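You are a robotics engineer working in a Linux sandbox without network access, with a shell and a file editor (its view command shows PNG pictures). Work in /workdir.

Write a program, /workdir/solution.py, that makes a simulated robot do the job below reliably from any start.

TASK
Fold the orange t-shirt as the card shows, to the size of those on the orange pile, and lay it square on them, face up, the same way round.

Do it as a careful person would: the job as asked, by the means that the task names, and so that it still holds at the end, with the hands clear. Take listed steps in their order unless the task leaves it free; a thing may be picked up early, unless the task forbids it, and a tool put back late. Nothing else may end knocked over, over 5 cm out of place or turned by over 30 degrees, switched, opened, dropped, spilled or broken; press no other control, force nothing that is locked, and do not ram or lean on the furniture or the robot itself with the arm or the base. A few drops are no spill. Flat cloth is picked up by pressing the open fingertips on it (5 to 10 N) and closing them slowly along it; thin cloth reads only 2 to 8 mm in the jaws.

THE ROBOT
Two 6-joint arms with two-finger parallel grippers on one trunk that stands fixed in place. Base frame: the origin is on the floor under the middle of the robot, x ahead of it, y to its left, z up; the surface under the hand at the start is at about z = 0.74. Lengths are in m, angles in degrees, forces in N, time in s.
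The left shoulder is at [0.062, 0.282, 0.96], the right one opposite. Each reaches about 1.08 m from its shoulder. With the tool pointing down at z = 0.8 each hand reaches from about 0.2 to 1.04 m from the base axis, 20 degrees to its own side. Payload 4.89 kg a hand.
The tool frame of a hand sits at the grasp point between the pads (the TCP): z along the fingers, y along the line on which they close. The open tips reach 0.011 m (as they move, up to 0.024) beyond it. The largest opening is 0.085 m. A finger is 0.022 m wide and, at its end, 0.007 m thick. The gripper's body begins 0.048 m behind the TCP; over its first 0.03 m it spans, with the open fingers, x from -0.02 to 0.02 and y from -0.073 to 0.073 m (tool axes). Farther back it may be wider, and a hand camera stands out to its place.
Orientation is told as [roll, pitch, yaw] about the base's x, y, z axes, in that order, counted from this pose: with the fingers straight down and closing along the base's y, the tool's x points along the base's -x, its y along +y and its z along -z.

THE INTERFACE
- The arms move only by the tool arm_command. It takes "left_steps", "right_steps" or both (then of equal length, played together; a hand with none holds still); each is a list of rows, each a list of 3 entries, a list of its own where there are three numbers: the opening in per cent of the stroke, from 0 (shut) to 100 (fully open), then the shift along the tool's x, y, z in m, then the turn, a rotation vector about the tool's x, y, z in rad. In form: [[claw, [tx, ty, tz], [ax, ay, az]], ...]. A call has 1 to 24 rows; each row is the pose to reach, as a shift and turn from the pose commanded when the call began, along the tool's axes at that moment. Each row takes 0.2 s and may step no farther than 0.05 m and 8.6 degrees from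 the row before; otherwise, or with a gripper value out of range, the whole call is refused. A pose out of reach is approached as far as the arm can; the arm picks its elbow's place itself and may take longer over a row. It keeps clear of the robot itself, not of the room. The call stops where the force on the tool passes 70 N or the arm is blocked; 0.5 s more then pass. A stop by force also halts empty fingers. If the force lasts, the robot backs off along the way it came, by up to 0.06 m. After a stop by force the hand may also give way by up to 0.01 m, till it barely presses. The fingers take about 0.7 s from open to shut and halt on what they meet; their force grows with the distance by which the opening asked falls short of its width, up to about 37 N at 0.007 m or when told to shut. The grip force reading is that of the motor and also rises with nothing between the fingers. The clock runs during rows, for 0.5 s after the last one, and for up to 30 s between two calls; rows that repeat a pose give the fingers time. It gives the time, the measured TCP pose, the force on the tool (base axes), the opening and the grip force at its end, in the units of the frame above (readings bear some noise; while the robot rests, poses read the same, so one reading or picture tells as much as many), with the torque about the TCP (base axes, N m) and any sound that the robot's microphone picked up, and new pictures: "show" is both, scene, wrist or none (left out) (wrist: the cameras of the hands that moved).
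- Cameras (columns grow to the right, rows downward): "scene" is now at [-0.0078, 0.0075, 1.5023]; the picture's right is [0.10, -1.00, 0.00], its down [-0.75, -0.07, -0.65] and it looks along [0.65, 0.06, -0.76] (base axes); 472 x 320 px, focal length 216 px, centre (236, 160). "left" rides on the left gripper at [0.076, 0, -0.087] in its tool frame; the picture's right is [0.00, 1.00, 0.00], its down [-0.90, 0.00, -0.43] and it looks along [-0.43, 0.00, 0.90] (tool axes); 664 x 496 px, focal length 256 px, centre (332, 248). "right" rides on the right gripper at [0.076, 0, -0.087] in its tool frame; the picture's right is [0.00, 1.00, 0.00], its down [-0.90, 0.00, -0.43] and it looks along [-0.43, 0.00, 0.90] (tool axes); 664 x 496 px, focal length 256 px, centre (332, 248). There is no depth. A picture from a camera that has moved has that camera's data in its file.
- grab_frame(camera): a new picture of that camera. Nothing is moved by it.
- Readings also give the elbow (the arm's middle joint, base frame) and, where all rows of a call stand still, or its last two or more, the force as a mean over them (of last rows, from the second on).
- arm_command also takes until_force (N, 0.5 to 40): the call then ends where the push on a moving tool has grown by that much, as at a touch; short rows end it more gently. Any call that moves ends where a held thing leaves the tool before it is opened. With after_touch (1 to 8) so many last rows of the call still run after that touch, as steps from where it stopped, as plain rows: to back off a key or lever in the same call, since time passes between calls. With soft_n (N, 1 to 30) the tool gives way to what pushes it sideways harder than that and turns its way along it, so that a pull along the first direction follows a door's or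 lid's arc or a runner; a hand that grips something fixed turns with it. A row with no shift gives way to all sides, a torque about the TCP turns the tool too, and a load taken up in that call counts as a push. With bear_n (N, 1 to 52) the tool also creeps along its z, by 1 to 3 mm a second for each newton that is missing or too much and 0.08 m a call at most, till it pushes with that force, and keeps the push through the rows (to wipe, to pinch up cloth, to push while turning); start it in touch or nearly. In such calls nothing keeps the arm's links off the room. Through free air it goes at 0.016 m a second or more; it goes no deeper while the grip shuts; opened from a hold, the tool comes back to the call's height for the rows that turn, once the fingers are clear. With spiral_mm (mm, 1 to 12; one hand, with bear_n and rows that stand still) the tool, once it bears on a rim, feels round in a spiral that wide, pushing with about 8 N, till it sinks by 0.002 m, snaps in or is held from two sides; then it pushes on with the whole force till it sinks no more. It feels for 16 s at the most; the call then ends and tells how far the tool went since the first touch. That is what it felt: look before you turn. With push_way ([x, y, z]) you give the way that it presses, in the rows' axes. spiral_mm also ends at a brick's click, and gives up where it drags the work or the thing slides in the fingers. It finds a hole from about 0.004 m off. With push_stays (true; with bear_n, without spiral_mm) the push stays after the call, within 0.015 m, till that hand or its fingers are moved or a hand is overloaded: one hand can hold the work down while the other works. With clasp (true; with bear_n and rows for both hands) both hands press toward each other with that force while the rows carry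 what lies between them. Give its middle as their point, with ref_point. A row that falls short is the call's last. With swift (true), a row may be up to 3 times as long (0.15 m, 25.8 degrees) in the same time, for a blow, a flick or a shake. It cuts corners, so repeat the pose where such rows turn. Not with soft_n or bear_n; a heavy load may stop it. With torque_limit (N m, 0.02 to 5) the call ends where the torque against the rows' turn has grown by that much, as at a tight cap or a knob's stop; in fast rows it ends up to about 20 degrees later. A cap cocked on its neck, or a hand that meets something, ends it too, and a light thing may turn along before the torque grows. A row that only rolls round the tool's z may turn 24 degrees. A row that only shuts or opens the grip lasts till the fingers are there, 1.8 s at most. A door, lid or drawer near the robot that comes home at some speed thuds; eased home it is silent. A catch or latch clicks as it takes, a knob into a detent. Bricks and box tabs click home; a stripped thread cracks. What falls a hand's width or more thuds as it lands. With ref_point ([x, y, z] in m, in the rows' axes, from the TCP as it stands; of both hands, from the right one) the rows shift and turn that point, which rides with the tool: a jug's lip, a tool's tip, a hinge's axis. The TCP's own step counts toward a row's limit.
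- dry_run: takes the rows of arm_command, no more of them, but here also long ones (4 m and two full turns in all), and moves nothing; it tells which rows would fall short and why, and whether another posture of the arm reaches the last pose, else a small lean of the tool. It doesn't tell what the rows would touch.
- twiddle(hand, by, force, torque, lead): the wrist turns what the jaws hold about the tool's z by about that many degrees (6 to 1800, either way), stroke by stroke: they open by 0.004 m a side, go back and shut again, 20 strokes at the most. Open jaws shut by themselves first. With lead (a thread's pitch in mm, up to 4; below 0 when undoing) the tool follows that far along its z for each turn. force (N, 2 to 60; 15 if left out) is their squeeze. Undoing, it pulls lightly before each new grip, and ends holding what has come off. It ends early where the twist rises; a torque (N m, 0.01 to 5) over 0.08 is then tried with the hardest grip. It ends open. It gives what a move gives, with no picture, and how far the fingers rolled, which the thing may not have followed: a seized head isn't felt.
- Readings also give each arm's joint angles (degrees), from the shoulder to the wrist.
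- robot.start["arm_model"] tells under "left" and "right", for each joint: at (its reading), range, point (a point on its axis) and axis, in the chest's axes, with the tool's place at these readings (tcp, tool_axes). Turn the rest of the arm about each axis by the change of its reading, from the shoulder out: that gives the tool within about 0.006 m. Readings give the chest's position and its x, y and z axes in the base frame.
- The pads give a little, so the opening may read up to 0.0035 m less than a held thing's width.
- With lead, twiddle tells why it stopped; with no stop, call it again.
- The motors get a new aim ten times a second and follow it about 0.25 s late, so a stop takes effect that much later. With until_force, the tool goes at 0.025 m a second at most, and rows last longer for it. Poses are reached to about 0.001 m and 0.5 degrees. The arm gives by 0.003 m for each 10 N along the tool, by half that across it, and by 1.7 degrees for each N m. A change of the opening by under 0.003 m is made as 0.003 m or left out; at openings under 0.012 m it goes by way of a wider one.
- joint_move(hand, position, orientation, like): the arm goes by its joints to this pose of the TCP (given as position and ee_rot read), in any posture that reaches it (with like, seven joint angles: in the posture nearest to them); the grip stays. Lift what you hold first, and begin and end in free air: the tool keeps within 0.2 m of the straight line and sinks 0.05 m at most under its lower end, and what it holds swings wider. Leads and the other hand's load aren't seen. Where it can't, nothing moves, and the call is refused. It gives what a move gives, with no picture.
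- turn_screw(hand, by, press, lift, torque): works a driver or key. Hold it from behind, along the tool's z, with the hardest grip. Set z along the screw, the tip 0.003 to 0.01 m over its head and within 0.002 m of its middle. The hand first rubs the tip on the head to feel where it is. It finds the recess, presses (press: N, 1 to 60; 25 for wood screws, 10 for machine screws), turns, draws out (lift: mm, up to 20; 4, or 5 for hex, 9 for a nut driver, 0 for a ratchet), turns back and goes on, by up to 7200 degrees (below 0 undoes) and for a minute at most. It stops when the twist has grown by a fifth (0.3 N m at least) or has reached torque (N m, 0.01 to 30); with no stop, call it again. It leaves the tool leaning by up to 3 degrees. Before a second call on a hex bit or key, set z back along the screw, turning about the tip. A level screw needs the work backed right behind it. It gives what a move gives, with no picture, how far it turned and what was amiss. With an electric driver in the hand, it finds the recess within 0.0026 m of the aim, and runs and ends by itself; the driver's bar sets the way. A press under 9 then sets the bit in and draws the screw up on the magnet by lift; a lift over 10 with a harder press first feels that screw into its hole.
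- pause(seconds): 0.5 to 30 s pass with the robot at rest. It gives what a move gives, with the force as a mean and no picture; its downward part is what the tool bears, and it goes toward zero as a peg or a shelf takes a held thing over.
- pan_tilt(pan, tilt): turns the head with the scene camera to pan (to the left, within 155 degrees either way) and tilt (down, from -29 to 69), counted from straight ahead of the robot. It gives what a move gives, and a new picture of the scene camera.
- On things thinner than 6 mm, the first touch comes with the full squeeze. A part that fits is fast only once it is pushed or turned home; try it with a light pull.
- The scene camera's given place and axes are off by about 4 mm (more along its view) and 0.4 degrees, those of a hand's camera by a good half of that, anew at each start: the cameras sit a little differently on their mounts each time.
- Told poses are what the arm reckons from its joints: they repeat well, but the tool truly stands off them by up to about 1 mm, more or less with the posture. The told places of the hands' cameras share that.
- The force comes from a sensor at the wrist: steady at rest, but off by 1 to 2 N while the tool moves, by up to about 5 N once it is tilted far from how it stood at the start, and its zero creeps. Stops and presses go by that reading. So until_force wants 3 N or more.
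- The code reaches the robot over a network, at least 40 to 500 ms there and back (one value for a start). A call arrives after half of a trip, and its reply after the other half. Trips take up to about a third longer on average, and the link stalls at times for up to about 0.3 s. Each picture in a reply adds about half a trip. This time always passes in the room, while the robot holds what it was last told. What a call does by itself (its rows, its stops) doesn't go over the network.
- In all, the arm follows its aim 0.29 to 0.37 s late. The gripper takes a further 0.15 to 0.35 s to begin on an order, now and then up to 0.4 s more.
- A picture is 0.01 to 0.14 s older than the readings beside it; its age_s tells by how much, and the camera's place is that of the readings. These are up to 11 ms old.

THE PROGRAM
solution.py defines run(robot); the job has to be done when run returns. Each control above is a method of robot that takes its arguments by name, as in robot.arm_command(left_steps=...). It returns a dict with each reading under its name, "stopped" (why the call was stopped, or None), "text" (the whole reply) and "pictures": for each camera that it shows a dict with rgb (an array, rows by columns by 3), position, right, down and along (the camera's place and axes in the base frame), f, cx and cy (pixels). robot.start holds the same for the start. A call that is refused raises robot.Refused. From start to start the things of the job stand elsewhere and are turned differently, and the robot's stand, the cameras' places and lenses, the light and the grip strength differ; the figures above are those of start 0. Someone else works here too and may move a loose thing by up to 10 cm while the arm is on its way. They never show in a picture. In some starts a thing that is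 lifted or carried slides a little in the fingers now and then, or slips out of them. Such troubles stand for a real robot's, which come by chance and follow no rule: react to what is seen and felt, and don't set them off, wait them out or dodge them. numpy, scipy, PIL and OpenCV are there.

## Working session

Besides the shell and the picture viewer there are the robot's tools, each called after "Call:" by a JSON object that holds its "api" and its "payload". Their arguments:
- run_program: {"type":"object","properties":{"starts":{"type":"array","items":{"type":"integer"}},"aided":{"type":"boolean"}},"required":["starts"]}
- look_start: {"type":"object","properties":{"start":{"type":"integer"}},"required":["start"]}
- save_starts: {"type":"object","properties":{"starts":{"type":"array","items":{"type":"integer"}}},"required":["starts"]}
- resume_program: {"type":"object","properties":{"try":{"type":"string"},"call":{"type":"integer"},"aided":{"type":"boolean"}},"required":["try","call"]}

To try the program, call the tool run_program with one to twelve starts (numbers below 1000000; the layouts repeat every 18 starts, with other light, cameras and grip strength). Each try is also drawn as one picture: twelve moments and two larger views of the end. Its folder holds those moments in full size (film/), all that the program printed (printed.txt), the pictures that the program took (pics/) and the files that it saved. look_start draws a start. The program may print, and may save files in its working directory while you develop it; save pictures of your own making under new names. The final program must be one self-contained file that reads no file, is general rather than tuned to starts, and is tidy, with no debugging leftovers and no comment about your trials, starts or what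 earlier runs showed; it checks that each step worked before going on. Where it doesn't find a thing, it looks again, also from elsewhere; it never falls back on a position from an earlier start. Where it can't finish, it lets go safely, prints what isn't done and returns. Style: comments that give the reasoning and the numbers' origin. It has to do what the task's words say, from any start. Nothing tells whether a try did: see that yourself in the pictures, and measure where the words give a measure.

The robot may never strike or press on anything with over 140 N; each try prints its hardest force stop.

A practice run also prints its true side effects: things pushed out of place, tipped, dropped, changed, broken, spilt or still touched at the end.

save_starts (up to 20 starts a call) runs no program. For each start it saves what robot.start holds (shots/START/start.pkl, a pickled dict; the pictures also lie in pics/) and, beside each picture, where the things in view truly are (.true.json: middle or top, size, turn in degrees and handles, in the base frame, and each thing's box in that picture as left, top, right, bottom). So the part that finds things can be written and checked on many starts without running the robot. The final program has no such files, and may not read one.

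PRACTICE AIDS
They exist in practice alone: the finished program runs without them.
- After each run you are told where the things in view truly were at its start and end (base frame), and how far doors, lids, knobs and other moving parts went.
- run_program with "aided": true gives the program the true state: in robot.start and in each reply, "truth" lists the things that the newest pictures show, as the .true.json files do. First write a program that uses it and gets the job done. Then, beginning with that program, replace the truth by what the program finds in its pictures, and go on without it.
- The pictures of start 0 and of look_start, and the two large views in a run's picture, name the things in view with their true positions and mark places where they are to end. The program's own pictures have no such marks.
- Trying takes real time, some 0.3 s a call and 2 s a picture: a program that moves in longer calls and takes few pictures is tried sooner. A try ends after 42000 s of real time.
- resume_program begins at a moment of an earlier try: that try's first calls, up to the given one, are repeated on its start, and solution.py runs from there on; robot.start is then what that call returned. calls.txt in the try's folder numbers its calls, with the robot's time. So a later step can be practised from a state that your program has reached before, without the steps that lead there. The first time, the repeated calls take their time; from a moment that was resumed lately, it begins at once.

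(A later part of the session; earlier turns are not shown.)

```bash
cd /workdir/dev; ls; cat mk.sh; cat src/a_head.py; cat src/b_vision.py
```

```text
base.py
caps.py
crumple.npy
d_job_018.py
d_job_024.py
d_job_old.py
e1.py
e2.py
e3.py
e4.py
e5.py
e5_022.py
e5_023.py
e5_024.py
e5_025.py
e6.py
e7.py
e8.py
endv.py
fin.py
fit.py
harness.py
ik2.py
kin.py
lg.py
log.txt
m1.py
m2.py
mk.sh
mock.py
mont.py
out
p1.py
p10.py
p2.py
p3.py
p4.py
p5.py
p6.py
p7.py
p8.py
p9.py
sh2.py
show.py
src
st.py
ster.py
t1.py
t2.py
t3.py
t4.py
t5.py
t6.py
t7.py
t8.py
v1.py
viz.py
zoom.py
#!/bin/bash
# usage: mk.sh experiment.py   (no argument: the clean program)
cd /workdir/dev
if [ -z "$1" ]; then cat src/*.py > ../solution.py; else cat src/*.py harness.py "$1" > ../solution.py; fi
python -m py_compile ../solution.py && rm -rf ../__pycache__
"""Fold the orange t-shirt as the card shows and lay it on the pile.

The card's steps are: face down, sides in, hem to top, turn over. Each step is
planned from a hand camera's picture and checked in the next one.
"""
import cv2
import numpy as np
from scipy.spatial import cKDTree
from scipy.spatial.transform import Rotation

HANDS = ("left", "right")
SIDE = {"left": 1, "right": -1}
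X, Y, Z = np.eye(3)

TABLE = 0.7405          # height at which the finger tips meet the table
CLOTH = TABLE + 0.002   # top of the flat shirt: two layers of 1 mm
TIP = 0.024             # shut finger tips reach this far beyond the TCP

# The shirt laid flat, as (along, across) from the point between the collar's peaks.
PEAK = np.array([0.0, 0.058])
SEAM = np.array([0.043, 0.153])
SLEEVE_TIP = np.array([0.119, 0.276])
SLEEVE_LOW = np.array([0.210, 0.217])
ARMPIT = np.array([0.200, 0.178])
HEM = np.array([0.494, 0.177])
SHOULDER_LINE = float(np.linalg.norm(SLEEVE_TIP - PEAK))


class Trouble(Exception):
    """A step went wrong in a way that it cannot mend by itself."""


# ---------------------------------------------------------------- geometry

def unit(v):
    return np.asarray(v, float) / np.linalg.norm(v)


def about(axis, degrees):
    return Rotation.from_rotvec(unit(axis) * np.radians(degrees)).as_matrix()


def down(yaw=0.0):
    """Tool axes with the fingers straight down; at yaw 0 they close along y."""
    return about(Z, yaw) @ np.diag([-1.0, 1.0, -1.0])


def heading(v):
    return float(np.degrees(np.arctan2(v[1], v[0])))


def wrap(degrees, period=360.0):
    return (degrees + period / 2) % period - period / 2


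def flat(v, z=0.0):
    return np.array([v[0], v[1], z])


class Frame:
    """Axes in the table's plane: u along the shirt, v to the left of u."""

    def __init__(self, origin, angle):
        self.origin, self.angle = np.array(origin, float), float(angle)
        self.u, self.v = about(Z, angle)[:2, :2].T

    def at(self, along, across):
        return self.origin + np.multiply.outer(along, self.u) + np.multiply.outer(across, self.v)

    def local(self, points):
        return (np.asarray(points) - self.origin) @ np.array([self.u, self.v]).T


def area(outline):
    return cv2.contourArea(np.float32(outline))


def resampled(outline, step=0.002):
    """The closed outline, anticlockwise, with evenly spaced points."""
    if cv2.contourArea(np.float32(outline), True) < 0:
        outline = outline[::-1]
    ring = np.vstack([outline, outline[:1]])
    s = np.r_[0, np.cumsum(np.linalg.norm(np.diff(ring, axis=0), axis=1))]
    t = np.arange(0, s[-1], step)
    return np.c_[np.interp(t, s, ring[:, 0]), np.interp(t, s, ring[:, 1])]


def inside(outline, points):
    """How far the points lie inside the outline (negative: outside)."""
    ring = np.float32(outline)
    return np.array([cv2.pointPolygonTest(ring, (float(x), float(y)), True)
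                     for x, y in np.atleast_2d(points)])


# ------------------------------------------------------------------ vision

def onto(pic, pixels, z):
    """Where the rays through these pixels (column, row) meet the height z."""
    pixels = np.asarray(pixels, float) + 0.5
    rays = (np.array(pic["along"])
            + np.outer((pixels[:, 0] - pic["cx"]) / pic["f"], pic["right"])
            + np.outer((pixels[:, 1] - pic["cy"]) / pic["f"], pic["down"]))
    eye = np.array(pic["position"])
    reach = (z - eye[2]) / np.minimum(rays[:, 2], -0.05)
    return eye[:2] + rays[:, :2] * reach[:, None]


def pixel_of(pic, points, z):
    d = np.c_[points, np.full(len(points), z)] - pic["position"]
    depth = np.maximum(d @ pic["along"], 1e-3)
    return np.c_[pic["cx"] + pic["f"] * (d @ pic["right"]) / depth,
                 pic["cy"] + pic["f"] * (d @ pic["down"]) / depth] - 0.5


def warmth(rgb):
    """(red - blue) / red: about 0.78 on the cloth and 0.05 on the table, in any light."""
    rgb = np.float32(rgb)
    return (rgb[..., 0] - rgb[..., 2]) / np.maximum(rgb[..., 0], 60.0)


def orange_patches(pic):
    """Outlines, in pixels, of the orange things. The cut at half the cloth's warmth
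    is made in a threefold enlargement, which puts an edge to a third of a pixel."""
    rgb = cv2.GaussianBlur(np.float32(pic["rgb"]), (0, 0), 0.6)
    rgb = cv2.resize(rgb, None, fx=3, fy=3, interpolation=cv2.INTER_LINEAR)
    warm = warmth(rgb)
    mask = np.uint8((warm > 0.42) & (rgb[..., 1] < 0.85 * rgb[..., 0]))
    mask = cv2.morphologyEx(mask, cv2.MORPH_OPEN, np.ones((3, 3), np.uint8))
    rings, _ = cv2.findContours(mask, cv2.RETR_EXTERNAL, cv2.CHAIN_APPROX_NONE)
    patches = []
    for ring in rings:
        if cv2.contourArea(ring) < 400:
            continue
        within = cv2.drawContours(np.zeros_like(mask), [ring], 0, 1, -1) & mask
        colour = np.median(rgb[within > 0], 0)
        # Wood passes the cut too, but as a whole it is paler or darker than the cloth.
        if warmth(colour) > 0.62 and colour[0] - colour[2] > 70:
            smooth = cv2.blur(np.float32(np.tile(ring[:, 0], (3, 1))), (1, 5))
            patches.append((smooth[len(ring):2 * len(ring):2] + 0.5) / 3 - 0.5)
    return patches


def from_above(pic, xs, ys):
    """The picture as a map of the table's plane: the grid's points and their colours."""
    grid = np.stack(np.meshgrid(xs, ys, indexing="ij"), -1)
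    where = np.float32(pixel_of(pic, grid.reshape(-1, 2), TABLE)).reshape(grid.shape)
    return grid, np.float32(cv2.remap(pic["rgb"], where, None, cv2.INTER_LINEAR))


def table_edges(pic):
    """x of the white table's near and far edge, and y of its left edge."""
    xs, ys = np.arange(0.33, 1.10, 0.002), np.arange(-0.3, 0.75, 0.002)
    darkest = from_above(pic, xs, ys)[1].min(-1)
    # White is bright in all three colours; floor, green table and cloth are not.
    white = darkest > 0.72 * np.percentile(darkest, 85)
    ahead = np.flatnonzero(white.mean(1) > 0.15)
    across = np.flatnonzero(white[ahead[0]:ahead[-1]].mean(0) > 0.5)
    return xs[ahead[0]] - 0.001, xs[ahead[-1]] + 0.001, ys[across[-1]] + 0.001


def card_edge(pics, far):
    """y of the card's left edge. Its paper is as white as the table, so it is found by
    its small orange drawings, which stand 0.1 m high and end within 0.02 m of the edge."""
    drawings = [onto(pic, patch, TABLE + 0.105) for pic in pics for patch in orange_patches(pic)]
    return max((d[:, 1].max() + 0.02 for d in drawings
                if 0.0008 < area(d) < 0.009 and far - 0.22 < d[:, 0].mean() < far and d[:, 1].max() < 0),
               default=-np.inf)


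def corners(outline, span=7, least=35.0):
    """Indices of the outward corners of a resampled outline."""
    before, after = outline - np.roll(outline, span, 0), np.roll(outline, -span, 0) - outline
    turn = wrap(np.degrees(np.arctan2(*after.T[::-1]) - np.arctan2(*before.T[::-1])))
    sharpest = np.max([np.roll(turn, k) for k in range(-span, span + 1)], 0)
    return np.flatnonzero((turn >= sharpest) & (turn > least))


def shoulder_lines(outline):
    """The two edges from the collar's peaks to the sleeves' tips, or None.

    They are the only pair of nearly straight edges of that length which run between
    outward corners and start a neck's width apart. Each comes as points 2 mm apart,
    from the peak outward; going round anticlockwise, the first leads to the collar.
    """
    n, marks = len(outline), corners(outline)
    runs = []
    for i in marks:
        for j in marks:
            chord, arc = np.linalg.norm(outline[j] - outline[i]), (j - i) % n * 0.002
            if abs(chord - SHOULDER_LINE) < 0.035 and arc < 1.08 * chord:
                runs.append((i, j, abs(chord - SHOULDER_LINE) + arc - chord))
    pairs = [(e + f, i, j, k, m) for i, j, e in runs for k, m, f in runs
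             if 0.03 < (k - j) % n * 0.002 < 0.20
             and 0.03 < np.linalg.norm(outline[k] - outline[j]) < 0.14]
    if not pairs:
        return None
    _, i, j, k, m = min(pairs)
    return (outline[(j - np.arange((j - i) % n + 1)) % n],
            outline[(k + np.arange((m - k) % n + 1)) % n])


def mirrored(points):
    return np.vstack([points, np.array(points) * (1, -1)])


def between(a, b):
    return np.linspace(a, b, int(np.linalg.norm(np.subtract(b, a)) / 0.006) + 2)


# The edges of the flat shirt that show however the sleeves lie.
BODY = mirrored(np.vstack([between((HEM[0], 0), HEM), between(HEM, (0.26, HEM[1])), between(PEAK, SEAM)]))


def fitted(model, outline, guess):
    """The frame near `guess` in which the model's edge points lie on the outline,
    and how far each stays from it. Points that fit badly get little say."""
    tree, frame = cKDTree(outline), guess
    for slack in np.geomspace(0.04, 0.004, 40):
        miss, index = tree.query(frame.at(*model.T))
        weight = 1 / (1 + (miss / slack) ** 2)
        mine, theirs = np.average(model, 0, weight), np.average(outline[index], 0, weight)
        (xx, xy), (yx, yy) = ((model - mine).T * weight) @ (outline[index] - theirs)
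        angle = heading((xx + yy, xy - yx))
        frame = Frame(theirs - Frame((0, 0), angle).at(*mine), angle)
    return frame, tree.query(frame.at(*model.T))[0]



def boxed(outline, angle):
    """The smallest rectangle round an outline: its frame, with the origin in the middle
    of one end and u nearest to this angle, its length and its width."""
    turn = cv2.minAreaRect(np.float32(outline))[2]
    axes = Frame((0, 0), angle + wrap(turn - angle, 90))
    low, high = axes.local(outline).min(0), axes.local(outline).max(0)
    return Frame(axes.at(low[0], (low[1] + high[1]) / 2), axes.angle), *(high - low)
```

```bash
cd /workdir/dev; cat src/c_arms.py; cat src/z_run.py; cat harness.py; cat e5.py
```

```text
# -------------------------------------------------------------------- arms

def stretch(hand, position, axes):
    """Distance from shoulder to wrist that this pose asks for; the arm has 0.817 m.

    The links are those of the robot's arm model: the first axis stands at
    (0.06, +-0.42, 0.96), the wrist lies 0.134 m inward of the arm's plane, and its
    last two links are 0.100 and 0.242 m long.
    """
    wrist = position - 0.242 * axes[:, 2] - (0.06, 0.42 * SIDE[hand], 0.96)
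    swing = np.arctan2(wrist[1], wrist[0]) + SIDE[hand] * np.arcsin(0.134 / np.hypot(*wrist[:2]))
    ahead = np.array([np.cos(swing), np.sin(swing), 0.0])
    joint = wrist - 0.100 * unit(np.cross(axes[:, 2], np.cross(Z, ahead)))
    return float(np.hypot(joint @ ahead, joint[2]))


def tips_at(point, axes, lift=0.0):
    """TCP for finger tips over this point, their lowest corner `lift` above the table."""
    corner = 0.011 * abs(axes[2, 0]) + 0.007 * abs(axes[2, 1])
    return flat(point, TABLE + lift + corner) - TIP * axes[:, 2]


def leaned(hand, point, axes, most=30):
    """These axes, leaned about the closing line just as far as the reach calls for.
    Leaning about that line keeps both finger tips at one height."""
    tries = [about(axes[:, 1], a) @ axes for a in sorted(range(-most, most + 1, 2), key=abs)]
    needs = [stretch(hand, tips_at(point, a, 0.03), a) for a in tries]
    return next((a for a, need in zip(tries, needs) if need < 0.803), tries[int(np.argmin(needs))])


def reaching(hand, tips, axes):
    """These axes, turned away from the shoulder just as far as the reach calls for."""
    out = unit(flat(tips - (0.06, 0.42 * SIDE[hand], 0)))
    # The arm is longest with the fingers 21 degrees below level, turned a little inward.
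    best = about(Z, -8 * SIDE[hand]) @ unit(out - 0.38 * Z)
    most = np.degrees(np.arccos(axes[:, 2] @ best))
    tries = [about(np.cross(axes[:, 2], best), a) @ axes for a in np.arange(0, most, 2)]
    return next((a for a in tries if stretch(hand, tips - TIP * a[:, 2], a) < 0.810), tries[-1])


def closing_along(direction, near_yaw):
    """Fingers down and closing along this direction, in the nearer of the two ways."""
    return down(near_yaw + wrap(heading(direction) - 90 - near_yaw, 180))


class Arms:
    """Moves the hands to poses given in the base frame, as (position, axes, opening)."""

    def __init__(self, robot):
        self.robot, self.reply = robot, robot.start
        self.aim = {hand: (*self.pose(hand), 100.0) for hand in HANDS}
        self.pressed = set()

    def pose(self, hand):
        turn = Rotation.from_euler("xyz", self.reply[hand + "_ee_rot"], degrees=True)
        return np.array(self.reply[hand + "_position"]), turn.as_matrix() @ down()

    def width(self, hand):
        return self.reply[hand + "_grip_width"]

    def force(self, hand):
        return np.array(self.reply[hand + "_wrist_force"])

    def unloaded(self, hand):
        """The measured pose, less what a load bends the arm: 0.15 mm for each newton
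        across the tool and twice that along it."""
        position, axes = self.pose(hand)
        force = self.force(hand)
        if np.linalg.norm(force) > 3:
            position = position - 0.00015 * (force + axes[:, 2] * (force @ axes[:, 2]))
        return position, axes

    def rows(self, hand, path):
        origin, base, _ = self.aim[hand]
        return [[float(opening), (base.T @ (position - origin)).tolist(),
                 Rotation.from_matrix(base.T @ axes).as_rotvec().tolist()]
                for position, axes, opening in path]

    def plan(self, goals, step):
        """Cut the way through each hand's goals into rows within a row's limits.
        What a goal leaves out (or gives as None) stays as it is."""
        paths = {hand: [self.aim[hand]] for hand in goals}
        for stage in zip(*goals.values()):
            legs, count = {}, 1
            for hand, goal in zip(goals, stage):
                old = paths[hand][-1]
                new = [o if g is None else g for o, g in zip(old, (*goal, None, None, None))]
                shift = np.array(new[0]) - old[0]
                turn = Rotation.from_matrix(old[1].T @ new[1]).as_rotvec()
                legs[hand] = old, shift, turn, new[2] - old[2]
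                count = max(count, np.linalg.norm(shift) / step, np.degrees(np.linalg.norm(turn)) / 8.0)
            count = int(np.ceil(count - 1e-6))
            for hand, (old, shift, turn, grip) in legs.items():
                paths[hand] += [(old[0] + shift * t, old[1] @ Rotation.from_rotvec(turn * t).as_matrix(),
                                 old[2] + grip * t) for t in np.arange(1, count + 1) / count]
        return {hand: path[1:] for hand, path in paths.items()}

    def move(self, goals, step=0.045, **options):
        """Play the goals of one hand or both together. Tells whether they got there."""
        paths = self.plan(goals, step)
        for first in range(0, len(next(iter(paths.values()))), 24):
            parts = {hand: path[first:first + 24] for hand, path in paths.items()}
            self.reply = self.robot.arm_command(
                **{hand + "_steps": self.rows(hand, part) for hand, part in parts.items()}, **options)
            cut_short = bool(self.reply["stopped"]) or "out of reach" in self.reply["text"]
            worst = 0.0
            for hand, part in parts.items():
                position, axes, opening = part[-1]
                reached, turned = self.unloaded(hand)
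                if "bear_n" in options:     # the tool sets its own depth
                    position = position + axes[:, 2] * ((reached - position) @ axes[:, 2])
                miss = np.linalg.norm(reached - position)
                # After a press the robot's aim is known only to some 5 mm, until the hand is free again.
                touching = "bear_n" in options or np.linalg.norm(self.force(hand)) > 4
                astray = cut_short or miss > 0.005 or hand in self.pressed and not touching
                self.pressed = self.pressed | {hand} if touching else self.pressed - {hand}
                self.aim[hand] = (reached, turned, opening) if astray else (position, axes, opening)
                worst = max(worst, miss)
            if self.reply["stopped"] or worst > 0.015:
                return False
        return True

    def go(self, goals, step=0.045, **options):
        if not self.move(goals, step, **options):
            raise Trouble("a hand was stopped on its way or could not reach")

    def raised(self, hand, by):
        return (self.aim[hand][0] + by * Z,)

    def picture(self, hand):
        return self.robot.grab_frame(camera=hand)["pictures"][hand]


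def run(robot):
    job = Job(robot)


# ======================= development harness =======================
import time as _time, builtins as _b
_LOG=open('log.txt','w')
def print(*a,**k): _b.print(*a,file=_LOG,**k); _LOG.flush()
np.set_printoptions(precision=4, suppress=True, linewidth=170)
class Spy:
    def __init__(s, robot):
        s.r=robot; s.start=robot.start; s.Refused=robot.Refused; s.t0=_time.time(); s.cams=(); s.n=0
        if robot.start['time']>0: s.start=robot.pause(seconds=0.5)
    def truth(s,r):
        for t in r.get('truth') or []:
            if t['name']=='orange t-shirt': print('   truth',{k:v for k,v in t.items() if k not in('name','box')})
    def arm_command(s, **kw):
        r=s.r.arm_command(**kw); s.n+=1
        hs=[h for h in HANDS if h+'_steps' in kw]
        print('#%d t%.1f real %.0f n%d %s'%(s.n,r['time'],_time.time()-s.t0,len(kw[hs[0]+'_steps']),{k:v for k,v in kw.items() if 'steps' not in k} or ''),
              *['| %s %s %s F%s w%.4f g%.0f'%(h[0],r[h+'_position'],r[h+'_ee_rot'],r[h+'_wrist_force'],r[h+'_grip_width'],r[h+'_finger_force']) for h in hs])
        extra=[l[:300] for l in r['text'].split('\n') if any(w in l for w in ('short','stopped','sound','heard','left the','slip','slid'))]
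        if extra or r['stopped']: print('      >>',r['stopped'],extra)
        if s.cams and min(r[h+'_position'][2] for h in hs)<1.09 or s.cams and r[hs[0]+'_grip_width']<0.02:
            for c in s.cams:
                if c=='scene' or c in hs: s.r.grab_frame(camera=c); s.n+=1
        return r
    def grab_frame(s, **kw):
        r=s.r.grab_frame(**kw); s.n+=1
        if r['pictures'][kw['camera']]['position'][2]>1.05: s.truth(r)
        return r
    def __getattr__(s,k):
        s.n+=1
        return getattr(s.r,k)
def begin(robot, cams=(), **known):
    spy=Spy(robot); spy.cams=cams; job=Job(spy)
    for h in HANDS:
        w=spy.start[h+'_grip_width']; job.arms.aim[h]=(*job.arms.unloaded(h), 0 if w<0.025 else min(100,w/0.0853*100))
    job.__dict__.update(known)
    return job
_STARTS=np.array([[0.568, 0.294, 1.051, 0.533, -0.175, 0.993], [0.633, 0.145, 1.063, 0.681, -0.369, 1.049], [0.593, 0.248, 1.072, 0.601, -0.357, 0.986], [0.568, 0.229, 0.996, 0.633, -0.233, 1.05], [0.724, 0.347, 0.987, 0.654, -0.288, 0.985], [0.696, 0.35, 1.002, 0.521, -0.294, 1.023], [0.499, 0.255, 1.034, 0.548, -0.295, 1.035], [0.549, 0.113, 1.061, 0.503, -0.319, 1.04], [0.501, 0.252, 1.087, 0.712, -0.318, 0.986], [0.633, 0.357, 0.989, 0.608, -0.11, 1.044], [0.54, 0.148, 0.997, 0.534, -0.259, 1.016], [0.602, 0.186, 1.05, 0.63, -0.276, 0.989], [0.692, 0.283, 1.029, 0.564, -0.242, 1.079], [0.631, 0.219, 1.087, 0.543, -0.297, 1.077], [0.658, 0.146, 0.997, 0.616, -0.396, 1.087], [0.678, 0.294, 1.042, 0.641, -0.298, 1.028], [0.535, 0.168, 1.075, 0.659, -0.363, 1.018], [0.571, 0.378, 0.997, 0.538, -0.156, 1.012]])
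def layout(robot): return int(np.argmin(np.linalg.norm(_STARTS-(robot.start['left_position']+robot.start['right_position']),axis=1)))
V={0:{},
7:dict(bite_in=0.02,swing=(0.10,0.025,0.02)),
1:dict(bite_in=0.024,swing=(0.07,0.025,0.02)),
2:dict(nose=0.250),
3:dict(lay_pitch=35),
4:dict(lay_pitch=45,lay_z=0.018),
5:dict(hem_sweep=0.02),
6:dict(half=0.109,half_hem=0.107),
8:dict(hang=-0.002,lay_first=0.025),
9:{},
10:dict(lay_last=0.028),
11:dict(lay_z=0.016)}
def stereo(job):
    a=job.arms; c=job.pile.at(0.11,0)
    for dy in (-0.07,0,0.07):
        a.go({'right':[(np.array([c[0]+0.0,c[1]+dy,0.99]),about(Y,-8)@down(),100),()]})
        r=a.robot.r.grab_frame(camera='right'); a.robot.n+=1
    a.robot.truth(r)
def run(robot):
    P.update(V.get(layout(robot),{}))
    job=begin(robot)
    try:
        job.do(); stereo(job); a=job.arms
        for al,ac,yaw in ((0.018,-0.06,0),(0.018,0.06,0),(0.1,0.088,90),(0.1,-0.088,90)):
            p=job.pile.at(al,ac); ax=down(job.pile.angle+yaw)
            a.go({'right':[(tips_at(p,ax,0.10),ax,55),(tips_at(p,ax,0.078),)]})
            a.move({'right':[(tips_at(p,ax,0.052),)]},until_force=5)
            a.go({'right':[(tips_at(p,ax,0.10),)]})
        stereo(job)
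    except Exception as e:
        import traceback; print(traceback.format_exc()); _b.print('ERR',repr(e))
```

```bash
cd /workdir/dev; cat src/d_job.py
```

```text
# ----------------------------------------------------------------- the job

ASKEW = 21.0
EMPTY = 0.0012
P = dict(arc=0.225, open1=36, drag=0.07, high1=0.065, touch1=0.055,
         across=0.160, in2=0.011, open2=32, slack2=0.004, start=-0.09, top=0.335, pitch2=25, step2=0.03,
         side_in=0.014, side_open=24, side_roll=35, half=0.107, half_hem=0.105, side_low=0.020, side_sweep=0.03, side_arc=0.75,
         tip_in=0.012, hem_along=0.462,
         press=4, hem_roll=35, hem_in=0.02, hem_open=28, hem_inset=0.014, nose=0.253, hem_low=0.03, hem_sweep=0.03,
         bite=(20, 0.052, 0.006, 0.028, 0.003), bite_splay=6, bite_in=0.028,
         limit=0.8125, swing=(0.10, 0.025, 0.02), hang=-0.008, lay_slack=0.0, lay_first=0.015, lay_last=0.036, lay_pitch=20, lay_splay=12, lay_z=0.022, slide=(0.09, -0.06, 0.37, -0.06))


def aloft(hand, position):
    """The point near this one from which a hand can cross the card and the pile.
    The right hand has to keep low while it is under the left arm's elbow."""
    x, y, z = position
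    if hand == "right":
        return np.array([min(x, 0.70), min(y, -0.06), max(z, 0.94)])
    return np.array([min(x, 0.81), y, max(z, 0.90)])


class Job:
    def __init__(self, robot):
        self.arms = Arms(robot)
        self.pile = None

    # ---- looking

    def overview(self, y=0.13):
        """Raise both hands and return the left hand's picture of the whole table."""
        arms = self.arms
        goals = {"left": (np.array([0.64, y, 1.21]), about(Y, -3) @ down(), 100),
                 "right": (np.array([0.61, -0.42 if self.pile is None else self.pile.at(0.12, 0)[1], 1.10]), down(), 100)}
        arms.go({hand: [(aloft(hand, arms.aim[hand][0]),), goal, goal] for hand, goal in goals.items()})
        return arms.picture("left")

    def patches_on_table(self, pic):
        outlines = [(onto(pic, patch, CLOTH), patch) for patch in orange_patches(pic)]
        return [patch for outline, patch in outlines
                if outline[:, 0].min() < self.far - 0.05 and outline[:, 1].min() < self.left - 0.05]

    def shirt_in(self, pic, z=CLOTH):
        outlines = [onto(pic, patch, z) for patch in self.patches_on_table(pic)]
        outlines = [o for o in outlines if self.pile is None or inside(o, self.pile.at(0.12, 0))[0] < 0]
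        return resampled(max(outlines, key=area))

    def find_pile(self, shirt):
        pic = self.arms.picture("right")
        outlines = [onto(pic, patch, 0.765) for patch in self.patches_on_table(pic)]
        pile = max((o for o in outlines if inside(shirt, o.mean(0))[0] < -0.05), key=area)
        self.pile, self.length, self.width = boxed(pile, 0)
        self.pile_left = pile[:, 1].max()

    def survey(self):
        pic = self.overview()
        self.near, self.far, self.left = table_edges(pic)
        self.card = card_edge([pic, self.arms.picture('right')], self.far)
        print('note card', self.card, self.near, self.far, self.left)
        shirt = self.shirt_in(pic)
        self.find_pile(shirt)
        self.place = Frame((self.far - 0.547, max(self.pile_left + 0.232, self.card + 0.167, min(self.left - 0.338, 0.012))), ASKEW)
        return shirt

    # ---- cloth handling

    def press(self, hands, force):
        arms = self.arms
        for _ in range(8):
            arms.move({hand: [(), (), ()] for hand in hands}, bear_n=force)
            if all(arms.force(hand)[2] > 0.6 * force for hand in hands):
                return
        raise Trouble("no touch")

    def pinch(self, grips, opening, lift=0.004, least=EMPTY, creep=0.005):
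        """Press the open tips on the cloth at each hand's (point, axes, inward) and shut them."""
        arms, hands = self.arms, list(grips)
        arms.go({hand: [(aloft(hand, tips_at(point, axes)), axes, opening)] for hand, (point, axes, _) in grips.items()})
        for _ in range(3):
            arms.go({hand: [(tips_at(point, axes, 0.04), axes, opening), (tips_at(point, axes, lift),)]
                     for hand, (point, axes, _) in grips.items()})
            self.press(grips, 7)
            arms.move({hand: [(None, None, 0)] for hand in grips}, bear_n=7)
            grips = {hand: (point + creep * inward, axes, inward) for hand, (point, axes, inward) in grips.items()
                     if arms.width(hand) < least}
            if not grips:
                arms.go({hand: [arms.raised(hand, 0.014)] for hand in hands}, step=0.007)
                return
            least = EMPTY
            print("note retry", list(grips))
            arms.go({hand: [arms.raised(hand, 0.03)] for hand in grips})
        raise Trouble("no pinch")

    def fold(self, grips, lines, way, roll, low, sweep, arc, opening, lift=0.004):
        arms = self.arms
        self.pinch({hand: (*grip[:2], way) for hand, grip in grips.items()}, opening, lift)
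        hinge, goals, away = np.cross(Z, flat(way)), {}, {}
        for hand, (point, axes, upright) in grips.items():
            travel = 2 * (lines[hand] - point) @ way
            rolled = [about(hinge, a) @ about(flat(way), b) @ upright for a in range(roll, -1, -5) for b in (0, 8, -8, 16, -16)]
            last = next((a for a in rolled if stretch(hand, tips_at(point + way * (travel + sweep), a, 0.06), a) < 0.803), axes)
            turn = Rotation.from_matrix(last @ axes.T).as_rotvec()
            goals[hand] = []
            for t in np.linspace(0, 1, 9)[1:]:
                turned = Rotation.from_rotvec(turn * t).as_matrix() @ axes
                height = arc * travel / 2 * np.sin(np.pi * t) + low * t
                goals[hand].append((tips_at(point + way * travel * (1 - np.cos(np.pi * t)) / 2, turned, height), turned))
            end = goals[hand][-1][0]
            away[hand] = [(end + flat(sweep * way),), (end + flat((sweep + 0.01) * way, 0.04),)]
        if not arms.move(goals, step=0.03):
            print("note fold stopped")
            arms.go({hand: goal[-1:] for hand, goal in goals.items()}, step=0.03)
        arms.go({hand: [(None, None, 35)] for hand in HANDS})
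        arms.go(away, step=0.02)

    def slide(self, now, goal, spots):
        arms = self.arms

        def pose(hand, t, lift):
            frame = Frame(now.origin + t * (goal.origin - now.origin), now.angle + t * (goal.angle - now.angle))
            along, across, yaw, lean = spots[hand]
            axes = down(frame.angle + yaw)
            axes = about(axes[:, 1], lean) @ axes
            return tips_at(frame.at(along, across), axes, lift), axes, 30

        arms.go({hand: [(aloft(hand, pose(hand, 0, 0)[0]), *pose(hand, 0, 0)[1:]), pose(hand, 0, 0.07), pose(hand, 0, 0.009)] for hand in HANDS})
        self.press(HANDS, P["press"])
        lifts = {hand: arms.aim[hand][0][2] - pose(hand, 0, 0)[0][2] for hand in HANDS}
        arms.move({hand: [pose(hand, t, lifts[hand]) for t in (1 / 3, 2 / 3, 1)] for hand in HANDS}, step=0.015, bear_n=P["press"])
        arms.go({hand: [arms.raised(hand, 0.05)] for hand in HANDS}, step=0.025)

    # ---- step 1

    def face_down(self, shirt):
        arms = self.arms
        lines = dict(zip(("right", "left"), shoulder_lines(shirt)))
        grips = {}
        for hand, line in lines.items():
            k = len(line) - 1 - int((0.258 - P["arc"]) / 0.002)
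            along = unit(line[k + 8] - line[k - 16])
            inward = SIDE[hand] * np.array([-along[1], along[0]])
            point = line[k] + 0.006 * inward
            axes = closing_along(along, 20 * SIDE[hand])
            grips[hand] = point, leaned(hand, point, about(axes[:, 1], -16) @ axes), inward
        self.pinch(grips, P["open1"])
        held = (0.146, 0.223)
        hang = HEM[0] - held[0] + 0.03
        frame = Frame(self.place.origin - (P["drag"], 0.3 * P["drag"]), ASKEW)

        def holding(hand, along, height, pitch):
            axes = about(Z, frame.angle) @ about(Y, -pitch) @ down(15 * SIDE[hand])
            point = flat(frame.at(along, SIDE[hand] * held[1]), TABLE + height)
            axes = reaching(hand, point + 0.009 * axes[:, 2], axes)
            return point - 0.015 * axes[:, 2], axes

        out = (self.far - 0.015 - frame.at(0, -held[1])[0]) / frame.u[0]
        arms.go({hand: [arms.raised(hand, 0.05), holding(hand, 0.32, 0.30, 35),
                        holding(hand, out, hang + P["high1"], 60), (), (), ()] for hand in HANDS})
        arms.go({hand: [holding(hand, out - P["touch1"], hang, 60), holding(hand, held[0] + 0.14, 0.15, 45),
                        holding(hand, held[0] + 0.03, 0.05, 35), holding(hand, held[0], 0.025, 30)]
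                 for hand in HANDS}, step=0.035)
        arms.go({hand: [(None, None, 40)] for hand in HANDS})
        arms.go({hand: [holding(hand, held[0] - 0.02, 0.07, 25), holding(hand, held[0], 0.14, 15)] for hand in HANDS})
        return frame

    def spread(self, now):
        arms, frame = self.arms, self.place
        held, across, top, pitch = HEM[0] - P["in2"], P["across"], P["top"], P["pitch2"]
        crease = 0.142
        grips = {}
        for hand in HANDS:
            point = now.at(held, SIDE[hand] * across)
            grips[hand] = point, leaned(hand, point, down(now.angle)), -now.u
        self.pinch(grips, P["open2"], least=0.0015, creep=0.002)

        def holding(hand, frame, along, height, pitch=None):
            point = frame.at(along, SIDE[hand] * (across - P["slack2"]))
            axes = down(frame.angle)
            axes = leaned(hand, point, axes) if pitch is None else about(flat(frame.v), -pitch) @ axes
            return tips_at(point, axes, height), axes

        arms.go({hand: [holding(hand, now, held - 0.02, 0.06), holding(hand, now, crease + 0.20, 0.24, pitch),
                        holding(hand, now, crease + P["start"], top, pitch), (), (), ()] for hand in HANDS})
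        arms.go({hand: [holding(hand, now, crease + 0.14, top - 0.05, pitch), holding(hand, frame, 0.36, 0.14, 28),
                        holding(hand, frame, held - 0.04, 0.035), holding(hand, frame, held, 0.010)] for hand in HANDS}, step=P["step2"])
        arms.go({hand: [(None, None, 40)] for hand in HANDS})
        arms.go({hand: [arms.raised(hand, 0.05)] for hand in HANDS}, step=0.025)
        return frame

    # ---- step 2

    def side_in(self, frame, shirt, side):
        edge = frame.local(shirt) * (1, side)
        sleeve = edge[(edge[:, 0] < 0.28) & (edge[:, 1] > 0.12)]
        for across in np.arange(sleeve[:, 1].max() - P["side_in"], 0.13, -0.001):
            chord = sleeve[sleeve[:, 1] > across - 0.011, 0]
            if np.ptp(chord) > 0.02 + 2 * P["tip_in"]:
                break
        cuff = frame.at((chord.min() + chord.max()) / 2, side * across)
        band = edge[(abs(edge[:, 0] - P["hem_along"]) < 0.015) & (edge[:, 1] > 0)]
        hem = frame.at(P["hem_along"], side * (np.median(band[:, 1]) - P["side_in"]))
        grips = {}
        for hand, point in (("right", cuff), ("left", hem)):
            grips[hand] = point, leaned(hand, point, down(frame.angle)), down(frame.angle)
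        self.fold(grips, {"right": frame.at(0, side * (P["half"] + 0.004)), "left": frame.at(0, side * (P["half_hem"] + 0.004))}, -side * frame.v,
                  P["side_roll"], P["side_low"], P["side_sweep"], P["side_arc"], P["side_open"])

    # ---- step 3

    def strip_in(self, outline, guess):
        """The frame and width of the shirt with its sides folded in, from its hem and its sides."""
        frame = guess
        for _ in range(3):
            along, across = frame.local(outline).T
            middle = (along > 0.1) & (along < 0.44)
            sides = [np.polyfit(along[keep], across[keep], 1) for keep in (middle & (across > 0), middle & (across < 0))]
            slope, offset = np.mean(sides, 0)
            hem = np.median(along[(along > 0.4) & (abs(across) < 0.07)])
            frame = Frame(frame.at(hem - HEM[0], offset), frame.angle + np.degrees(slope))
        print("strip", frame.origin, frame.angle, np.polyval(sides[0] - sides[1], [0.1, 0.44]), along.min())
        return frame

    def square_up(self, strip):
        goal = Frame((self.near - 0.006, max(0.0, self.pile_left + 0.15, self.card + 0.18)), 0)
        self.slide(strip, goal, {"right": (*P["slide"][:2], 0, 0), "left": (*P["slide"][2:], 0, 0)})
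        return goal

    def hem_to_top(self, strip, outline):
        edge, grips = strip.local(outline), {}
        hem = np.median(edge[(edge[:, 0] > 0.35) & (abs(edge[:, 1]) < 0.07), 0])
        for hand in HANDS:
            across = edge[:, 1] * SIDE[hand]
            side = np.median(across[(abs(edge[:, 0] - hem + 0.03) < 0.015) & (across > 0)])
            point = strip.at(hem - P["hem_in"], SIDE[hand] * (side - P["hem_inset"]))
            upright = about(flat(strip.u), -8 * SIDE[hand]) @ down(strip.angle - 90)
            grips[hand] = point, reaching(hand, flat(point, TABLE + 0.04), upright), upright
        self.fold(grips, dict.fromkeys(HANDS, strip.at(P["nose"] + 0.0025, 0)), -strip.u, P["hem_roll"], P["hem_low"], P["hem_sweep"], 0.75, P["hem_open"], 0.008)

    # ---- step 4

    def bite(self, pack, length, across):
        arms, goals = self.arms, {}
        for hand in HANDS:
            pitch, gap, beyond, final, rise = P["bite"]
            axes = about(Z, pack.angle) @ about(Y, pitch) @ about(X, -SIDE[hand] * P["bite_splay"]) @ down(-90 * SIDE[hand])
            outward = axes[:, 1] * np.sign(axes[:2, 1] @ pack.u)

            def pose(along, lift, gap):
                tips = TIP - 0.013 * (gap / 0.085) ** 2
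                low = 0.011 * abs(axes[2, 0]) + 0.007 * abs(axes[2, 1])
                finger = flat(pack.at(along, SIDE[hand] * across), TABLE + lift + low)
                return finger - gap / 2 * outward - tips * axes[:, 2], axes, gap / 0.00085

            first = length + beyond
            goals[hand] = [(aloft(hand, pose(first, 0, gap)[0] - 0.05 * X), axes, gap / 0.00085), pose(first, 0.04, gap), pose(first, 0.001, gap)]
            goals[hand] += [pose(first + t * (length - final - first), rise * t * t - 0.001, gap * (1 - t))
                            for t in (0.12, 0.24, 0.36, 0.48, 0.6, 0.72, 1)]
        arms.go({hand: goal[:3] for hand, goal in goals.items()})
        arms.go({hand: [()] for hand in HANDS})
        arms.move({hand: goal[3:-1] for hand, goal in goals.items()})
        arms.move({hand: goal[-1:] for hand, goal in goals.items()})

    def turn_over(self, pack, length, width):
        arms, across = self.arms, width / 2 - P["bite_in"]
        self.bite(pack, length, across)
        hang, top = length + P["hang"], 0.781

        def holding(hand, frame, along, z, pitch):
            point = flat(frame.at(along, SIDE[hand] * (across - P["lay_slack"])), z)
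            axes = about(Z, frame.angle) @ about(Y, -pitch) @ about(X, -SIDE[hand] * (P["lay_splay"] if frame is self.pile and hand == "left" else P["bite_splay"])) @ down(-90 * SIDE[hand])
            axes = reaching(hand, point, axes)
            return point - TIP * axes[:, 2], axes

        back = P["bite"][0]
        arms.go({hand: [arms.raised(hand, 0.02)] for hand in HANDS}, step=0.01)
        arms.go({hand: [holding(hand, pack, length - 0.035, TABLE + 0.06, -back), holding(hand, pack, 0.14, TABLE + 0.19, 0),
                        holding(hand, pack, 0.10, top + hang + 0.04, 15)] for hand in HANDS}, step=0.03)
        last = (self.length - length - 0.015) / 2 + P["lay_last"] - 0.012
        first = next(a for a in np.arange(self.length + P["lay_first"], 0.1, -0.004)
                     if stretch("left", *holding("left", self.pile, a, top + hang + 0.02, 35)) < P["limit"])
        print("note lay", first, last)
        arms.go({hand: [holding(hand, self.pile, first - 0.08, top + hang + 0.04, 30)] for hand in HANDS}, step=0.03)
        arms.picture("right"), arms.picture("scene")
        rest = {hand: [holding(hand, self.pile, last + 0.55 * hang, top + 0.62 * hang, 30),
                       holding(hand, self.pile, last + 0.2 * hang, top + 0.28 * hang, P["lay_pitch"]),
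                       holding(hand, self.pile, last + 0.012, top + P["lay_z"], P["lay_pitch"])] for hand in HANDS}
        if first > self.length:
            arms.go({hand: [holding(hand, self.pile, first, top + hang + 0.03, 35), (), ()] for hand in HANDS}, step=0.02)
            arms.go({hand: [holding(hand, self.pile, first, top + hang, 35), *rest[hand]] for hand in HANDS}, step=0.02)
        else:
            run_up, clear, dip = P["swing"]
            ends = {hand: holding(hand, self.pile, first, top + hang + clear, 35) for hand in HANDS}
            back = flat(self.pile.u) * run_up
            arms.go({hand: [(p - back, a)] for hand, (p, a) in ends.items()}, step=0.02)
            arms.robot.pause(seconds=1.5)
            arms.go({hand: [(p - back / 2,), (p,), (p - (clear + dip) * Z,)] for hand, (p, a) in ends.items()}, step=0.14, swift=True)
            arms.picture("right"), arms.picture("scene")
            arms.go(rest, step=0.02)
        arms.go({hand: [(None, None, 45)] for hand in HANDS})
        arms.go({hand: [(arms.aim[hand][0] - flat(0.035 * self.pile.u, -0.01),), (arms.aim[hand][0] - flat(0.045 * self.pile.u, -0.08),)]
                 for hand in HANDS}, step=0.02)

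    def do(self):
        shirt = self.survey()
        frame = self.face_down(shirt)
        frame, _ = fitted(BODY, self.shirt_in(self.overview()), frame)
        frame = self.spread(frame)
        shirt = self.shirt_in(self.overview())
        frame, _ = fitted(BODY, shirt, frame)
        self.side_in(frame, shirt, -1)
        shirt = self.shirt_in(self.overview())
        frame, _ = fitted(BODY[BODY[:, 1] > -0.09], shirt, frame)
        self.side_in(frame, shirt, 1)
        strip = self.square_up(self.strip_in(self.shirt_in(self.overview()), frame))
        shirt = self.shirt_in(self.overview())
        strip = self.strip_in(shirt, strip)
        self.hem_to_top(strip, shirt)
        shirt = self.shirt_in(self.overview(), 0.748)
        edge = strip.local(shirt)
        nose = edge[(edge[:, 0] > 0.15) & (abs(edge[:, 1]) < 0.08)]
        slope, length = np.polyfit(nose[:, 1], nose[:, 0], 1)
        sides = [np.median(edge[(abs(edge[:, 0] - length + 0.04) < 0.02) & (edge[:, 1] * s > 0), 1]) for s in (1, -1)]
        pack, width = Frame(strip.at(0, np.mean(sides)), strip.angle), sides[0] - sides[1]
        print("pack", pack.origin, pack.angle, length, width, slope)
        self.find_pile(shirt)
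        self.turn_over(pack, length, width)
        self.overview()
        self.arms.picture("right")
```

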